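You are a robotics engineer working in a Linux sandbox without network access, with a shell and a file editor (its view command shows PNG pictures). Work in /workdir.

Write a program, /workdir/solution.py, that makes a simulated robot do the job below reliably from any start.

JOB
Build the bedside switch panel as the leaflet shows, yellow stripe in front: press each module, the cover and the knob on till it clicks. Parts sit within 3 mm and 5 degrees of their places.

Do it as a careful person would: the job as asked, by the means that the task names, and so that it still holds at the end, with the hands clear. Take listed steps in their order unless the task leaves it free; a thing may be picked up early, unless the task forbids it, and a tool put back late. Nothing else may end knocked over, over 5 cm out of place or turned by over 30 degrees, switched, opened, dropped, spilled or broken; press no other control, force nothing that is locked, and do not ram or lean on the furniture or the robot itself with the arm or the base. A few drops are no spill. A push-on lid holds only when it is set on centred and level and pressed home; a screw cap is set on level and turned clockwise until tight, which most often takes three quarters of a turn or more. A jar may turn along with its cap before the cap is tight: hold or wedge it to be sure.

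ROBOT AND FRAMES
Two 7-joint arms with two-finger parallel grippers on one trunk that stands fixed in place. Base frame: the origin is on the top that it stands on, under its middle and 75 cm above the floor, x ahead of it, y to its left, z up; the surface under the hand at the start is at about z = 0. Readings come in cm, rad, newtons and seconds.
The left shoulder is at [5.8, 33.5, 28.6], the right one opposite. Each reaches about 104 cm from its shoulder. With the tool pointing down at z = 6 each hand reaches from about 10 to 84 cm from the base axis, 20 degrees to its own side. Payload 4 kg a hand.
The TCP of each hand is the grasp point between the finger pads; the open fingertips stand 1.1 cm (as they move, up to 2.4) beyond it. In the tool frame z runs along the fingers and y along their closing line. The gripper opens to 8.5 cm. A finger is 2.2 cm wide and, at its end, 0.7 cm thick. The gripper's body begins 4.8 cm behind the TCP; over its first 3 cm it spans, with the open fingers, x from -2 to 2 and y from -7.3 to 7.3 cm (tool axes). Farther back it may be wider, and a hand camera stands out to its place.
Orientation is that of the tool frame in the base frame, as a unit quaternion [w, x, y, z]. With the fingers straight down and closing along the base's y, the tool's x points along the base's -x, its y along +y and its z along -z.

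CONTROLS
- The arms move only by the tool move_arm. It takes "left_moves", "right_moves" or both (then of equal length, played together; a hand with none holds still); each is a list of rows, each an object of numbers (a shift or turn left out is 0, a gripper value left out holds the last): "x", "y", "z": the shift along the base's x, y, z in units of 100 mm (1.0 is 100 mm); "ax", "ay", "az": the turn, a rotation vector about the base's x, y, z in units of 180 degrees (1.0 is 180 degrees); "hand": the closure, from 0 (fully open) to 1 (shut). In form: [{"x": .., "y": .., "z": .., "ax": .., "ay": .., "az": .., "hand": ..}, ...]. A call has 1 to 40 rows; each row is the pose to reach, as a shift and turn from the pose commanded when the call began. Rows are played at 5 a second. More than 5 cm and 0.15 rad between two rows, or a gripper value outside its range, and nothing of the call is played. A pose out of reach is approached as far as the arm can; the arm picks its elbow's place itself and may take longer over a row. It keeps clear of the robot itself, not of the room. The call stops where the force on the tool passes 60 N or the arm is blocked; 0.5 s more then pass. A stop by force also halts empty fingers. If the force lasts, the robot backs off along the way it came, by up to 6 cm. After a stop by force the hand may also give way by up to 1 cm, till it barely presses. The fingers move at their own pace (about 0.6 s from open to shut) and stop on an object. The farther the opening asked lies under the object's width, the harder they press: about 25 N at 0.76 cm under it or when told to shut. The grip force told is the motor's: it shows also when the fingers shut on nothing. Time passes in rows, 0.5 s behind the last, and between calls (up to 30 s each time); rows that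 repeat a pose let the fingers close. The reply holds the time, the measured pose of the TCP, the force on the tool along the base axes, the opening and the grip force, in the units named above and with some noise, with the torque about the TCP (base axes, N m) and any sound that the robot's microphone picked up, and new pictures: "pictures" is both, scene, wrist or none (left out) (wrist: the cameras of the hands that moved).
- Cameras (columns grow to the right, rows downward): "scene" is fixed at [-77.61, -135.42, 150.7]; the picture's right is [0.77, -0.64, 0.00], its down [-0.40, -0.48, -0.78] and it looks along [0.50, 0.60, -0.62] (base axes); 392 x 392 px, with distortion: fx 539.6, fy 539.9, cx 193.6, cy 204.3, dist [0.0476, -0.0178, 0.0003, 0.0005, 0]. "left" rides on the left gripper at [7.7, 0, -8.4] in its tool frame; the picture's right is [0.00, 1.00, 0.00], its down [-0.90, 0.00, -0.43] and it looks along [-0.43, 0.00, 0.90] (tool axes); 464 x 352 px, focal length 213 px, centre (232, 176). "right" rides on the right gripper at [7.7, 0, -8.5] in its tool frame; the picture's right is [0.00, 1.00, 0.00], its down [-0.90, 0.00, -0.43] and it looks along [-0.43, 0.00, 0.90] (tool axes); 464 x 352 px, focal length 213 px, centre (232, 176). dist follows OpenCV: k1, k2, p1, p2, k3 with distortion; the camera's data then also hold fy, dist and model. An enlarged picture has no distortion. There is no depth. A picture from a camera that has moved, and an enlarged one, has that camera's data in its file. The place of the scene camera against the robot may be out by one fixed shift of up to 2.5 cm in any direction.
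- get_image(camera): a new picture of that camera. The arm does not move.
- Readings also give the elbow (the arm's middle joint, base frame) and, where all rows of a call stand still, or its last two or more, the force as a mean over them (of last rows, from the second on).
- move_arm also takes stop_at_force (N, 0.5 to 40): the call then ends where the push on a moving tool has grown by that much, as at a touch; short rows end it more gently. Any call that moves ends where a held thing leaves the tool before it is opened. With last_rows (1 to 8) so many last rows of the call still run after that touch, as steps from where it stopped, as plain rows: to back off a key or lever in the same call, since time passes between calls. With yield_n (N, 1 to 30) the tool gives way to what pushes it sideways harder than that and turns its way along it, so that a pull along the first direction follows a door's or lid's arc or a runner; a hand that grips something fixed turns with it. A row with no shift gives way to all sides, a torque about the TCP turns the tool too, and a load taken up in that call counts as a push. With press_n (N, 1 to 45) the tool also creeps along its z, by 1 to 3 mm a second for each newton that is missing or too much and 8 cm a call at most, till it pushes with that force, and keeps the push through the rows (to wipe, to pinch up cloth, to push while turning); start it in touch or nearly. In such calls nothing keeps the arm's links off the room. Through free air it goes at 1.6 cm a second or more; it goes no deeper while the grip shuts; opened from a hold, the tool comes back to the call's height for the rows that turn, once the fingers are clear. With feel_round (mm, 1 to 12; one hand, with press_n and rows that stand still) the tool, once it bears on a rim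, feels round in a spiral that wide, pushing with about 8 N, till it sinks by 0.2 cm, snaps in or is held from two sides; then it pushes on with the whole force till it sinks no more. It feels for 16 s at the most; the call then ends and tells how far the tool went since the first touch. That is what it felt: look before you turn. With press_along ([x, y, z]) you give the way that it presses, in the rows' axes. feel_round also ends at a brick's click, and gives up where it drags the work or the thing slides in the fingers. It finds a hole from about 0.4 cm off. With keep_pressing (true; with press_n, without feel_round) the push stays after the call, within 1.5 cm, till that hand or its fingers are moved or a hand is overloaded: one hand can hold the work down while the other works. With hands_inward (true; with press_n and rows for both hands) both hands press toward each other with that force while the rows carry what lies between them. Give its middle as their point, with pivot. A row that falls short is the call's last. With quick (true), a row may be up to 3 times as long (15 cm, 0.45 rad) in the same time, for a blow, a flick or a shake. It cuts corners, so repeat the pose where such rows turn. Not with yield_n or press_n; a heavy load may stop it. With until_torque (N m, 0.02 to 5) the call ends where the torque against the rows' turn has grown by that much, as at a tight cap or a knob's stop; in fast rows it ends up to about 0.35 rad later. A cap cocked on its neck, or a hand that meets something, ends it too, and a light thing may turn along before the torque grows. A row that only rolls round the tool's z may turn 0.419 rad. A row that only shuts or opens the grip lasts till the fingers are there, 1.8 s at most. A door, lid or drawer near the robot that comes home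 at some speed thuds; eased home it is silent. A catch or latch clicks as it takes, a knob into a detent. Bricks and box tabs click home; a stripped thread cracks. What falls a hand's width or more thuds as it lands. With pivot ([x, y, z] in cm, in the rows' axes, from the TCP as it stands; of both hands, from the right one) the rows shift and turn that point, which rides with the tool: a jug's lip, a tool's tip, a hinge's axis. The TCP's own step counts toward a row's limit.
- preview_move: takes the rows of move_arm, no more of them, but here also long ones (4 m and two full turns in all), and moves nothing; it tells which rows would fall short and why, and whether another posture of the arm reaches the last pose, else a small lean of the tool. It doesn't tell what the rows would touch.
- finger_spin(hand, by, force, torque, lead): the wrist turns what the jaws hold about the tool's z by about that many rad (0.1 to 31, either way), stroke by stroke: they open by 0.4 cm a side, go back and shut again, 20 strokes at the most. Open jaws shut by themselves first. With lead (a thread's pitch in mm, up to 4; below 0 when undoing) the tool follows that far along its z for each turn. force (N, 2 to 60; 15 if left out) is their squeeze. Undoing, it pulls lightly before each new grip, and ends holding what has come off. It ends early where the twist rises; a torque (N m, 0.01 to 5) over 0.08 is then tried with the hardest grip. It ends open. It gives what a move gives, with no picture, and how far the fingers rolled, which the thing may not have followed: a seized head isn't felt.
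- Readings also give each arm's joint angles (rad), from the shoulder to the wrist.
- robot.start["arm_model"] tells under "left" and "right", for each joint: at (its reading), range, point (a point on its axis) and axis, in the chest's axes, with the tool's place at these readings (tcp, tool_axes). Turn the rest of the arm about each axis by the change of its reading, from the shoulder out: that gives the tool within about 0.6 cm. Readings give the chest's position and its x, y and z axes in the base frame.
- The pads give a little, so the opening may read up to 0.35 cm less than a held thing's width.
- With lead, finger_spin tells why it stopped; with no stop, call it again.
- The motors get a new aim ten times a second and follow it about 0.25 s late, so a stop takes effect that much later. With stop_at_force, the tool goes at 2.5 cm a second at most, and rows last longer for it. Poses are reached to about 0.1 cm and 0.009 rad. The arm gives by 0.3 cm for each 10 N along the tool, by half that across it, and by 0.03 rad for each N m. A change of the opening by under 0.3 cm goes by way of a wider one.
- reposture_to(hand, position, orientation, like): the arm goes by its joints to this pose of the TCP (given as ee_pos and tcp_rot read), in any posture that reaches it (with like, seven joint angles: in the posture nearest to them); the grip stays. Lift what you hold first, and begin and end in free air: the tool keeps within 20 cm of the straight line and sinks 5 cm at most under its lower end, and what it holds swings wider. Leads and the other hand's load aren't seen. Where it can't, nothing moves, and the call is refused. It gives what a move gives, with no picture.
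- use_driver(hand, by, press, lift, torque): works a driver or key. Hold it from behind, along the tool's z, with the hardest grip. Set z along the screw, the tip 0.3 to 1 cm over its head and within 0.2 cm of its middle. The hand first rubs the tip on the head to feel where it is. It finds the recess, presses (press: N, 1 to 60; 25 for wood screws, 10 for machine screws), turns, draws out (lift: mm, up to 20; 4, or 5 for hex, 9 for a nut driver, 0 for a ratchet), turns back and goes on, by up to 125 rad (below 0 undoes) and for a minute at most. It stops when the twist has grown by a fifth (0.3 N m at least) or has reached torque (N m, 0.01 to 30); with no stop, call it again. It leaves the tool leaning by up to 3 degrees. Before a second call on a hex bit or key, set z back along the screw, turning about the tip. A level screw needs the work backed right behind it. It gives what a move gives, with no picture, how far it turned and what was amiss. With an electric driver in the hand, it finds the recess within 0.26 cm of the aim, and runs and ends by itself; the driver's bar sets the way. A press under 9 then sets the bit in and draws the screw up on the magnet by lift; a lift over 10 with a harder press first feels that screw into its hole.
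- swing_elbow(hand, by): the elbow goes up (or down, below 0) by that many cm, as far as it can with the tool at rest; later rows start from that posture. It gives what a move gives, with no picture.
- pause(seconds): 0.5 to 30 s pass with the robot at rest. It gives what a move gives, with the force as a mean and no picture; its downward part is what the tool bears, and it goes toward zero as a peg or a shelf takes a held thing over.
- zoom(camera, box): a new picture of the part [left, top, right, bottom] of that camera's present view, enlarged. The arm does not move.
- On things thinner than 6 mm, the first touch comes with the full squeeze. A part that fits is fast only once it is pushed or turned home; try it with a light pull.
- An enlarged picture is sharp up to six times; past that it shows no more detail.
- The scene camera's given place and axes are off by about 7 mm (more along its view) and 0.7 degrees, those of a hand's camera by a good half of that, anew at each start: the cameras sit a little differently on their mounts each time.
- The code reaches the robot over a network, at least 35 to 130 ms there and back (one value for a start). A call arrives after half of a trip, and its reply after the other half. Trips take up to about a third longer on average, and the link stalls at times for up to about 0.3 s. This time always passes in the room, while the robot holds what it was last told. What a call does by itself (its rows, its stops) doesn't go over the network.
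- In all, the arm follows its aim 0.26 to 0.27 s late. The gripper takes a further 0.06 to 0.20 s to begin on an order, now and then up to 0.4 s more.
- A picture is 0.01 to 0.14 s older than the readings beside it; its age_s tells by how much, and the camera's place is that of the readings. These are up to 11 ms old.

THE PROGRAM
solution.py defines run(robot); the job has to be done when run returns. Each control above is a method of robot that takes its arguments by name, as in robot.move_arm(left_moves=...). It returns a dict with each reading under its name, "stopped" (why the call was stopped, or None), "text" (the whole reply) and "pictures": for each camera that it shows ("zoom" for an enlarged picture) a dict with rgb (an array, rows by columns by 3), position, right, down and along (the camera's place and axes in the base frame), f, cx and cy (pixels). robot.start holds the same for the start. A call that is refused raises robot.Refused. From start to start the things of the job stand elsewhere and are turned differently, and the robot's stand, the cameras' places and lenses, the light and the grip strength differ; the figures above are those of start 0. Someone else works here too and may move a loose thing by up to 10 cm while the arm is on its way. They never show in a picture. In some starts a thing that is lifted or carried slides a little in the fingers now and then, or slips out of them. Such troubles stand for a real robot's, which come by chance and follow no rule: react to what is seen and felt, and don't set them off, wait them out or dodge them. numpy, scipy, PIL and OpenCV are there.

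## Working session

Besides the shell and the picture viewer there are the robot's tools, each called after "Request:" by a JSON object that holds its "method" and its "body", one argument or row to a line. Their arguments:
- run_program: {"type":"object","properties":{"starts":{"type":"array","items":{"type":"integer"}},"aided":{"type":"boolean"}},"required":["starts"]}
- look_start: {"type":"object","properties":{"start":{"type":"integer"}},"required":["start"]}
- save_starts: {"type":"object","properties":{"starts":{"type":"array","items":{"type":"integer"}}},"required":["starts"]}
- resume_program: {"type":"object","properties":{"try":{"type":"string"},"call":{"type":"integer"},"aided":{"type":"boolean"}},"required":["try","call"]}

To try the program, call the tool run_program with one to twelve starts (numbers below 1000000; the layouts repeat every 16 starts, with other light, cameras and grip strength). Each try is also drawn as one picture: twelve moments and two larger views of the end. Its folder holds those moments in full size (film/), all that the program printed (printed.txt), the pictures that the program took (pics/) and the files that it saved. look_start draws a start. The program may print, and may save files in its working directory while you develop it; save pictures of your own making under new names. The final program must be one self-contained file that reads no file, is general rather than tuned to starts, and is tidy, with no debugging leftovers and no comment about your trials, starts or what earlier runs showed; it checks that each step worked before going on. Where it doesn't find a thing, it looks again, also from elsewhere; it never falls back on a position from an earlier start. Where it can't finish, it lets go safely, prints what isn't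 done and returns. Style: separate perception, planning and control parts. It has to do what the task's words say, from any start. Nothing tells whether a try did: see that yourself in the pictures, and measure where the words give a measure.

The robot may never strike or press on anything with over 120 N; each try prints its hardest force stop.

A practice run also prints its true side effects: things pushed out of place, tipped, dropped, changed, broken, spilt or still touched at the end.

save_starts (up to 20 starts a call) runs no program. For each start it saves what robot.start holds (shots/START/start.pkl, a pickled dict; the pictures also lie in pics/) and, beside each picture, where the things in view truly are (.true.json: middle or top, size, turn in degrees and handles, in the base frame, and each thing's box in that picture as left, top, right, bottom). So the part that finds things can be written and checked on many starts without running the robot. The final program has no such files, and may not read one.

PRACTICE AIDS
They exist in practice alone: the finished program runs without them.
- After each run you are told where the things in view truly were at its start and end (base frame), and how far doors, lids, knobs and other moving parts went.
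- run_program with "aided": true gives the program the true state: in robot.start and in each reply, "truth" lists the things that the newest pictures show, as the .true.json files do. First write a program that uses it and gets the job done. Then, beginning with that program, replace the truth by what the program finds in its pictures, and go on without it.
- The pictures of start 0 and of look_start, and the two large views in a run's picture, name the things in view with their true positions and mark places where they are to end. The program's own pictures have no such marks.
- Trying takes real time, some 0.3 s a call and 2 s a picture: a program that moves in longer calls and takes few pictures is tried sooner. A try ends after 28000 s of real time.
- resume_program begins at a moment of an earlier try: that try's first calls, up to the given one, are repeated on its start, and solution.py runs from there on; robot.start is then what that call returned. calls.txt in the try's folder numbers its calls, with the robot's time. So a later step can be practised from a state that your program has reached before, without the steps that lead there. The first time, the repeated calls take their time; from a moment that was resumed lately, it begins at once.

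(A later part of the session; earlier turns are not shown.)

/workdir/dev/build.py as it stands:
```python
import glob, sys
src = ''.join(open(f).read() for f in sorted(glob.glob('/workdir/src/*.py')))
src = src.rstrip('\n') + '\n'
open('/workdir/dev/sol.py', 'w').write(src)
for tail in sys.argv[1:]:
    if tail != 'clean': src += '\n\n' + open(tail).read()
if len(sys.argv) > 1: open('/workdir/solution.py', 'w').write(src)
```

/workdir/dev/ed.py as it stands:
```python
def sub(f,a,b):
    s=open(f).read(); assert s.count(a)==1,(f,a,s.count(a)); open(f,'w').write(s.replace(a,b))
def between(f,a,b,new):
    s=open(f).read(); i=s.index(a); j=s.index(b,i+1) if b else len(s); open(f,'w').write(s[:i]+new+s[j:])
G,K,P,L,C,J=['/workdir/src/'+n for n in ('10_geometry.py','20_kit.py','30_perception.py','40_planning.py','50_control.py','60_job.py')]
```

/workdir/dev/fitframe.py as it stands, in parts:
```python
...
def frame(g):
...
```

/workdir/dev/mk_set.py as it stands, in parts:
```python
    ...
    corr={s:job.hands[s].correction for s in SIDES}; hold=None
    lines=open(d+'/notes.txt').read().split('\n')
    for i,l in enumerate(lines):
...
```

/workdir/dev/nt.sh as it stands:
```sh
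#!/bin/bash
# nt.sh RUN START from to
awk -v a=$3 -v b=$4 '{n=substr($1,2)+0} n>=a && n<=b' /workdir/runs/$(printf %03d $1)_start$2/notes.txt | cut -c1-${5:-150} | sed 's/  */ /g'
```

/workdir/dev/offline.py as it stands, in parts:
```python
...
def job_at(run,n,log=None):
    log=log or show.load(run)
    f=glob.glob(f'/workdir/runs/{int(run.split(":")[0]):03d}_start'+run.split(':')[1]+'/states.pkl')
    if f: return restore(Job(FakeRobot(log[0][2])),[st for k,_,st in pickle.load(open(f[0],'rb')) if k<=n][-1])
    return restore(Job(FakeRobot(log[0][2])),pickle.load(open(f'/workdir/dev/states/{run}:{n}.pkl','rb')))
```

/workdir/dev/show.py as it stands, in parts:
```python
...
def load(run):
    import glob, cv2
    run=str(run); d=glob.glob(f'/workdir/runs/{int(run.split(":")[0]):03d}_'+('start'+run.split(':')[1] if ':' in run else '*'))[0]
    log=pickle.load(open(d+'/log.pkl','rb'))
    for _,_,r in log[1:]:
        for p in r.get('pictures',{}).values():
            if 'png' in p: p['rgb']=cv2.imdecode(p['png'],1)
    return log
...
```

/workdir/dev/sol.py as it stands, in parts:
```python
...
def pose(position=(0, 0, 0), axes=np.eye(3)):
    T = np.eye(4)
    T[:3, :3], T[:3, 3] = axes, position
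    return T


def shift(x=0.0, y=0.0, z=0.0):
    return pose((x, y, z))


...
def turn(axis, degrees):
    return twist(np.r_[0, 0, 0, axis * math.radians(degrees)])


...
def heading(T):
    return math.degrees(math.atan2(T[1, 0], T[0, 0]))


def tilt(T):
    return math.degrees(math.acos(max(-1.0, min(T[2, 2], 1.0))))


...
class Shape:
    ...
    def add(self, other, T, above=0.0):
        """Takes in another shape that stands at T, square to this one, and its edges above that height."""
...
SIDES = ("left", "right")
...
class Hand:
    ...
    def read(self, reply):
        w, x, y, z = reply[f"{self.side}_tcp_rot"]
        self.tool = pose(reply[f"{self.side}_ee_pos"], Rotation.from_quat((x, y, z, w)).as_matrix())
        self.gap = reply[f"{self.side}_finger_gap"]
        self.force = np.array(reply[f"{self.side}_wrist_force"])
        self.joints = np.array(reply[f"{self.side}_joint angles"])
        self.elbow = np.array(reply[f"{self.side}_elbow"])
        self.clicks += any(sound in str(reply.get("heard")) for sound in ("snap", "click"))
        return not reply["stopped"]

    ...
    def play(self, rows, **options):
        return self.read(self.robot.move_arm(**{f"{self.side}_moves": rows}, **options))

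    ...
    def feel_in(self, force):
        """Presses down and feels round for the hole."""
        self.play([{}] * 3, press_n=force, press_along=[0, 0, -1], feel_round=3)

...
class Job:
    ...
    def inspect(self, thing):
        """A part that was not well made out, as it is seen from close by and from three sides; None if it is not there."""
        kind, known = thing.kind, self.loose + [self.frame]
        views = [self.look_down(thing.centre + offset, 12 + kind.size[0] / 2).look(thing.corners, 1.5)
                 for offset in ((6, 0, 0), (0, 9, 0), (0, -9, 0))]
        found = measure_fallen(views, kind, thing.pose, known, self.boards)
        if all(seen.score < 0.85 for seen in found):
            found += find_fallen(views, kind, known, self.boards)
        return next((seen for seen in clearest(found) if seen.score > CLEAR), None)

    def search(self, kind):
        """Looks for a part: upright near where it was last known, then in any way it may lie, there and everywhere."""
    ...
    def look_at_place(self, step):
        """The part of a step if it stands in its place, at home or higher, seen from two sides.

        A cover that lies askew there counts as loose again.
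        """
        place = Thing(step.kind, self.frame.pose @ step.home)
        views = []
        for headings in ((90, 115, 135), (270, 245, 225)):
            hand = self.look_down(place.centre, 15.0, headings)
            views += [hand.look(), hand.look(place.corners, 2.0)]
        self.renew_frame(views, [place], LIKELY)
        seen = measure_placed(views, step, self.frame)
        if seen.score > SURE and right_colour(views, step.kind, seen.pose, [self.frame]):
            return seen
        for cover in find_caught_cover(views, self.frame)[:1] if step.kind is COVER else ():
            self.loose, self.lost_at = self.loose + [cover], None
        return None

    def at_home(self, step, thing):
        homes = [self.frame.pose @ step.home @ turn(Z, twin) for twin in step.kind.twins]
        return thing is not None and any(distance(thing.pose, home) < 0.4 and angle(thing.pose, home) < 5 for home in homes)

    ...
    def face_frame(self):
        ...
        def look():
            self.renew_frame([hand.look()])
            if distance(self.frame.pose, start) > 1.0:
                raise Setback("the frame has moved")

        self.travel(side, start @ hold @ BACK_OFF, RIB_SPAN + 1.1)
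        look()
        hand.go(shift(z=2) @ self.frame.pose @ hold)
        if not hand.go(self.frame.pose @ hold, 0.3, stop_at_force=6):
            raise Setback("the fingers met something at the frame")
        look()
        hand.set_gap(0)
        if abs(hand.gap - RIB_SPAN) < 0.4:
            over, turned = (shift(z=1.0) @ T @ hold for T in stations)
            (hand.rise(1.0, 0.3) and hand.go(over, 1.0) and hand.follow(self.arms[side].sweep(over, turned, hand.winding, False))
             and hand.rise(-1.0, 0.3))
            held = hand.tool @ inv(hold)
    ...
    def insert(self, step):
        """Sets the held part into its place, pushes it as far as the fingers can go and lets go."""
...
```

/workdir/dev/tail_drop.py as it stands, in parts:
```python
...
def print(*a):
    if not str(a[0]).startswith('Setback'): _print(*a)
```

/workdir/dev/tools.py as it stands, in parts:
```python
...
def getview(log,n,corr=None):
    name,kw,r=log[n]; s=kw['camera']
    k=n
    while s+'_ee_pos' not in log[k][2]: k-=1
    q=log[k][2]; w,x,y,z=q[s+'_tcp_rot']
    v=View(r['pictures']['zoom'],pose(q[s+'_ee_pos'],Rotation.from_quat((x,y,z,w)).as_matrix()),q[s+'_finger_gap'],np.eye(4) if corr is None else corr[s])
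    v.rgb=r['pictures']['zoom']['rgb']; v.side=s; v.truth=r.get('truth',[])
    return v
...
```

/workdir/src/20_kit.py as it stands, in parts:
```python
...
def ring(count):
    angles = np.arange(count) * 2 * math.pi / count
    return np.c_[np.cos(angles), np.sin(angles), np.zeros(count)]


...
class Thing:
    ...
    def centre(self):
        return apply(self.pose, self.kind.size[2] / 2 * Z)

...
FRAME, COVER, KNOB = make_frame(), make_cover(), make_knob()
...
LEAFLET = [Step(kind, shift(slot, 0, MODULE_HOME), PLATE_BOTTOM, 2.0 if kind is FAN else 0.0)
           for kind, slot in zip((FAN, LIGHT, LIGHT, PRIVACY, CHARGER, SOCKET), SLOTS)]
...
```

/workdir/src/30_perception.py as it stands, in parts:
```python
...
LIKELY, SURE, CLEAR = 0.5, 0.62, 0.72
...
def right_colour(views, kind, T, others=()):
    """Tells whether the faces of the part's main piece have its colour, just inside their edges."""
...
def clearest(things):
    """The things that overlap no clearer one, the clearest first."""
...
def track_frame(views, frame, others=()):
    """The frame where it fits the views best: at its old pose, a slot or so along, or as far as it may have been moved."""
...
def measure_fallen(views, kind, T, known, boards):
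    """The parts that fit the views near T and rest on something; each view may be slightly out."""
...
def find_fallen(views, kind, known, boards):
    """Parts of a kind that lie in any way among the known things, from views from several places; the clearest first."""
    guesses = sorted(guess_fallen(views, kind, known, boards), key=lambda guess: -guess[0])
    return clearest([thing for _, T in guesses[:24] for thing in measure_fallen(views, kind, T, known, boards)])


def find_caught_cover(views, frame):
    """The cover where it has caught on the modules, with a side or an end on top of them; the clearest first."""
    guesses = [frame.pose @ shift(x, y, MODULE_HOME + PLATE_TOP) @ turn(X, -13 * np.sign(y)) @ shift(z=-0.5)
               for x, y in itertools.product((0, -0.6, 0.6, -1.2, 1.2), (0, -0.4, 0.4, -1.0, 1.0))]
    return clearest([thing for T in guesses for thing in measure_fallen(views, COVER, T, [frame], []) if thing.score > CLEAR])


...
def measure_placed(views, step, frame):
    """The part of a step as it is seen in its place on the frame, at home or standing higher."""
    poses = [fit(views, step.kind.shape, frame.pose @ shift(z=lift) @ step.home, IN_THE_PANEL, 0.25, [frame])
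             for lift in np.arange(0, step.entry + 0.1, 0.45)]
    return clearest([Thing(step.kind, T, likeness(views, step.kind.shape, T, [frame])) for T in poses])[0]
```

```bash
cd /workdir/dev; export OMP_NUM_THREADS=1; cat > t_ins.py <<'EOF'
from offline import *
import re
want=sys.argv[1]
for d in sorted(sum((glob.glob(f'/workdir/runs/{int(r):03d}_*') for r in sys.argv[2:]),[])):
    run=str(int(d.split('/')[-1][:3]))+':'+d.split('start')[-1]; log=show.load(run)
    txt=open(d+'/notes.txt').read()
    for m in re.finditer(r'\[(\d+)\] pick (\w+) '+want+r'.*?lean=(\d+)',txt):
        n0,s=int(m[1]),m[2]; nxt=re.search(r'\[(\d+)\] (pick|put_back)',txt[m.end():]); n1=int(nxt[1]) if nxt else len(log)
        rows=[]; aim=None
        for n in range(n0+7,n1):
            name,kw,r=log[n]
            if name!='move_arm' or s+'_moves' not in kw: continue
            w,x,y,z=r[s+'_tcp_rot']; T=pose(r[s+'_ee_pos'],Rotation.from_quat((x,y,z,w)).as_matrix())
            if kw.get('stop_at_force')==9:
                q=log[n-1][2]; aim=np.array(q[s+'_ee_pos']); rows.append(f'AIM{aim} yaw{heading(T):.0f}')
            if aim is not None and (kw.get('stop_at_force') in (9,17) or 'feel_round' in kw):
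                rows.append(f"{'feel' if 'feel_round' in kw else kw['stop_at_force']}:{T[:3,3]-aim}{'*' if 'snap' in str(r.get('heard')) else ''}")
        if len(sys.argv)>0 and (want=='knob' or sum('AIM' in x for x in rows)>1): print(run,s[0],m[3],' '.join(rows).replace('  ',' '))
EOF
python3 t_ins.py knob 18 21
```

```text
18:1008 l 0 AIM[24.7  6.47 8.55] yaw-121 9:[-0.02 0.  -1.29] 17:[-0.02 0.  -1.29]
18:1009 l 12 AIM[18.95 15.38 9.05] yaw-24 9:[ 0.04 0.  -1.31]*
18:1010 l 0 AIM[24.78 6.25 8.69] yaw-123 9:[ 0.08 0.  -1.13] 17:[ 0.06 -0.01 -1.34]*
18:1011 l 0 AIM[23.3 17.17 9.08] yaw-150 9:[ 0.  0.  -1.25] 17:[ 0.  0.02 -1.49]*
18:1012 l 12 
18:1012 l 58 
18:1012 l 90 
18:1012 l 22 
18:1012 l 105 
18:1012 l 22 
18:1012 l 22 
18:1012 l 22 
18:1013 l 12 AIM[24.37 2.44 8.79] yaw29 9:[ 0.01 -0.08 -0.56] AIM[24.39 2.45 8.92] yaw29 9:[ 0.01 0.18 -0.67] feel:[-0.3 -0.05 -1.65]*
18:1014 l 12 AIM[21.37 7.24 8.93] yaw60 9:[-0.11 -0.02 -0.29] AIM[21.38 7.27 8.97] yaw60 9:[ 0.04 -0.02 -0.31] feel:[ 0.  0.11 -1.35]*
18:1015 l 12 AIM[24.72 -3.97 9.41] yaw-92 9:[-0.04 0.02 -1.33] 17:[-0.07 0.06 -1.48]*
21:1012 l 12 AIM[21.6  1.4  8.84] yaw29 9:[-0.01 0.02 -0.62] AIM[21.55 1.27 8.83] yaw29 9:[ 0.05 -0.07 -0.62] feel:[-0.26 -0.06 -1.57]*
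21:3008 l 0 AIM[24.75 6.5  8.65] yaw-122 9:[-0.03 0.01 -1.29]*
21:3009 l 12 AIM[18.92 15.59 8.96] yaw5 9:[-0.07 -0.08 -1.25] 17:[-0.1 -0.05 -1.64]*
21:3010 l 0 AIM[24.96 6.3  8.74] yaw-123 9:[-0.01 -0.02 -1.27] 17:[-0.03 0.03 -1.42]*
21:3011 l 12 
21:3011 r 12 
21:3011 r 12 AIM[23.44 17.14 8.69] yaw119 9:[ 0.01 0.03 -1.27] 17:[-0.03 0.03 -1.38]*
21:3012 l 12 AIM[21.29 1.18 8.91] yaw28 9:[-0.06 -0.02 -1.39] 17:[-0.1 -0.07 -1.5 ]*
21:3013 l 12 AIM[22.41 2.52 8.92] yaw30 9:[-0.15 -0.02 -1.34] 17:[-0.14 0.03 -1.45]*
21:3014 l 12 AIM[21.35 6.9  8.92] yaw29 9:[ 0.13 0.04 -0.48] AIM[21.41 6.86 8.93] yaw29 9:[-0.04 0.02 -0.47] feel:[-0.14 0.01 -1.49]*
21:3015 r 12 AIM[25.14 -4.23 8.96] yaw-32 9:[ 0.11 0.13 -0.44] AIM[25.05 -4.2  8.94] yaw-32 9:[ 0.06 -0.04 -1.27] 17:[ 0.07 -0.03 -1.38]*
21:3016 l 0 AIM[21.56 9.65 7.48] yaw-90 9:[ 0.03 -0.13 -0.04]
21:3016 l 0 AIM[21.61 11.83 8.54] yaw-30 9:[ 0.  0.  -1.21] 17:[ 0.02 0.  -1.36]*
21:3017 l 0 AIM[21.37 11.57 8.73] yaw-119 9:[ 0.07 0.1 -1.21] 17:[ 0.05 0.08 -1.37]*
21:3018 l 0 AIM[22.03 7.31 8.65] yaw30 9:[ 0.05 -0.11 -0.48] AIM[21.97 7.27 8.68] yaw29 9:[-0.04 0.  -1.27] 17:[-0.04 0.  -1.24]
```

```bash
cd /workdir/dev; export OMP_NUM_THREADS=1; cat > /tmp/e4.py <<'EOF'
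import sys; sys.path.insert(0,'/workdir/dev')
from ed import *
between(J,'''        if seen.score > SURE and right_colour(views, step.kind, seen.pose, [self.frame]):''','    def at_home(','''        if step.kind is COVER and not (self.at_home(step, seen) and seen.score > CLEAR):
            for cover in find_caught_cover(views, self.frame)[:1]:
                if cover.score > seen.score and not self.at_home(step, cover):
                    self.loose, self.lost_at = self.loose + [cover], None
                    return None
        return seen if seen.score > SURE and right_colour(views, step.kind, seen.pose, [self.frame]) else None

''')
sub(J,'''            found += find_fallen(views, kind, known, self.boards)
''','''            found += find_fallen(views, kind, known, self.boards)
            for offset in 0.5 * ring(4):
                found += measure_fallen(views, kind, thing.pose @ pose(offset), known, self.boards)
''')
EOF
python3 /tmp/e4.py; python3 build.py; cat > t_cov.py <<'EOF'
from offline import *
def D(L): return [(t.centre.round(1).tolist(),round(heading(t.pose)),round(tilt(t.pose)),round(float(t.score),2)) for t in L[:3] if t]
for run,ns in (('20:2013',(794,795,798,799)),('21:3017',(264,265,268,269)),('21:3017',(203,204,207,208))):
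    log=show.load(run); job=job_at(run,ns[-1],log); corr={s:job.hands[s].correction for s in SIDES}
    zs=[n for n in range(ns[0]-2,ns[-1]+1) if log[n][0]=='zoom'][-4:]
    V=[getview(log,n,corr) for n in zs]; t=time.time()
    job.frame=track_frame(V,job.frame,[Thing(COVER,job.frame.pose@LEAFLET[6].home)])
    print(zs,D([job.frame]),D([measure_placed(V,LEAFLET[6],job.frame)]),D(find_caught_cover(V,job.frame)),round(time.time()-t,1))
    if ns[0]==264:
        V=[getview(log,n,corr) for n in (258,260,262)]; T=shift(21.6,4.8,4.27)@turn(Z,-89)
        print(' inspect',D(clearest([x for o in 0.5*ring(4) for x in measure_fallen(V,COVER,T@pose(o),[job.frame],job.boards)])))
EOF
python3 t_cov.py; ./nt.sh 21 3009 30 140 125 | grep -v "\] frame" | head -50
```

```text
[794, 795, 798, 799] [([20.1, -1.4, 1.8], -88, 0, 0.73)] [([20.1, -1.4, 4.8], -89, 1, 0.44)] [([19.9, -1.4, 4.6], -89, 13, 0.87)] 13.4
[264, 265, 268, 269] [([21.6, 4.9, 1.8], -89, 0, 0.75)] [([21.5, 4.8, 5.0], -88, 1, 0.64)] [([21.6, 4.1, 4.7], -89, 4, 0.8)] 9.0
 inspect [([21.5, 4.0, 4.5], -88, 3, 0.86)]
[203, 204, 207, 208] [([21.8, 4.9, 1.8], -90, 0, 0.72)] [([21.8, 4.9, 5.0], -90, 1, 0.43)] [] 8.8
[33] pick right fan m@[18.03, 32.84, 0.8],-166,0,s0.96 g(w=4.44,c=1.5,lean=22)
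[37] re fan m@[18.03, 32.85, 0.82],-166,0,s0.96
[40] re fan m@[18.06, 32.82, 0.84],-166,0,s0.96
[42] [18.41, 28.43, 9.66] F=[1.6, -0.1, -1.0] gap=0.01 the held thing left the tool; the commanded 
[42] SETBACK the fan module slipped out of the fingers
[42] search fan m
[64] inspect fan m@[18.2, 35.06, 2.7],-169,81,s0.93 -> fan m@[18.2, 35.03, 2.67],-169,80,s0.94
[64] search -> fan m@[18.2, 35.03, 2.67],-169,80,s0.94
[64] via fan m@[15.32, 33.92, 2.68],-124,80,s1.00 c=4.3
[64] pick right fan m@[18.2, 35.03, 2.67],-169,80,s0.94 g(w=4.44,c=1.5,lean=58)
[68] re fan m@[18.23, 35.03, 2.7],-169,80,s0.94
[71] re fan m@[18.08, 34.99, 2.63],-166,79,s0.94
[72] set_down 
[75] look_at_load -> fan m@[15.24, 33.92, 5.6],-124,80,s0.99 
[77] [17.74, 32.19, 3.88] F=[-0.2, -0.1, 0.7] gap=4.44 : the force on the tool changed by as much as 
[79] search fan m
[102] inspect fan m@[15.14, 33.88, 2.65],-124,81,s0.89 -> fan m@[15.15, 33.86, 2.69],-124,80,s0.92
[102] search -> fan m@[15.15, 33.86, 2.69],-124,80,s0.92
[102] via fan m@[15.67, 28.0, 0.8],45,0,s1.00 c=6.6
[102] pick right fan m@[15.15, 33.86, 2.69],-124,80,s0.92 g(w=4.44,c=1.5,lean=45)
[107] re fan m@[15.19, 33.82, 2.67],-124,80,s0.92
[110] re fan m@[15.11, 33.88, 2.36],-124,75,s0.92
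[111] set_down 
[116] look_at_load -> fan m@[15.68, 27.88, 3.81],45,0,s0.99 
[118] [16.11, 27.67, 4.06] F=[-0.1, -0.7, 1.2] gap=4.43 : the force on the tool changed by as much as 
[120] search fan m
[125] search -> fan m@[15.67, 27.94, 0.8],45,0,s0.83
[125] pick right fan m@[15.67, 27.94, 0.8],45,0,s0.83 g(w=4.44,c=1.5,lean=12)
[129] re fan m@[15.7, 27.97, 0.84],45,0,s0.83
[132] re fan m@[15.68, 27.96, 0.85],45,0,s0.83
[138] look_at_load -> fan m@[18.58, 15.36, 6.28],-84,1,s0.82 
```

```bash
cd /workdir/dev; python3 build.py; python3 - <<'EOF'
import ast, re, collections
src=open('sol.py').read(); tree=ast.parse(src)
words=collections.Counter(re.findall(r'[A-Za-z_]\w*',src))
names=set()
for n in ast.walk(tree):
    if isinstance(n,(ast.FunctionDef,ast.ClassDef)): names.add(n.name)
    elif isinstance(n,ast.Name) and isinstance(n.ctx,ast.Store): names.add(n.id)
    elif isinstance(n,ast.Attribute) and isinstance(n.ctx,ast.Store): names.add(n.attr)
    elif isinstance(n,ast.alias): names.add(n.asname or n.name)
    elif isinstance(n,ast.arg): names.add(n.arg)
print('used once:',[n for n in names if words[n]<2])
for f in ast.walk(tree):
    if isinstance(f,ast.FunctionDef):
        st={n.id for n in ast.walk(f) if isinstance(n,ast.Name) and isinstance(n.ctx,ast.Store)}|{a.arg for a in f.args.args}
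        ld={n.id for n in ast.walk(f) if isinstance(n,ast.Name) and isinstance(n.ctx,ast.Load)}
        if st-ld-{'_','self'}: print(f.name,st-ld-{'_','self'})
attrs=collections.Counter(n.attr for n in ast.walk(tree) if isinstance(n,ast.Attribute) and isinstance(n.ctx,ast.Load))
print('attrs never read:',{n.attr for n in ast.walk(tree) if isinstance(n,ast.Attribute) and isinstance(n.ctx,ast.Store) and not attrs[n.attr]})
print('long:',[(i+1,len(l)) for i,l in enumerate(src.split('\n')) if len(l)>120])
EOF
python3 build.py tail_rec.py
```

```text
used once: []
peaks {'score'}
attrs never read: {'force'}
long: [(527, 121), (546, 122), (730, 123), (751, 123), (793, 121), (802, 126), (848, 122), (872, 128), (899, 123), (912, 123), (937, 121), (950, 123), (975, 123), (1010, 124), (1050, 123), (1172, 129), (1194, 125), (1451, 128), (1468, 121), (1474, 123), (1491, 122), (1550, 124), (1579, 129), (1596, 124), (1636, 121), (1664, 124)]
```

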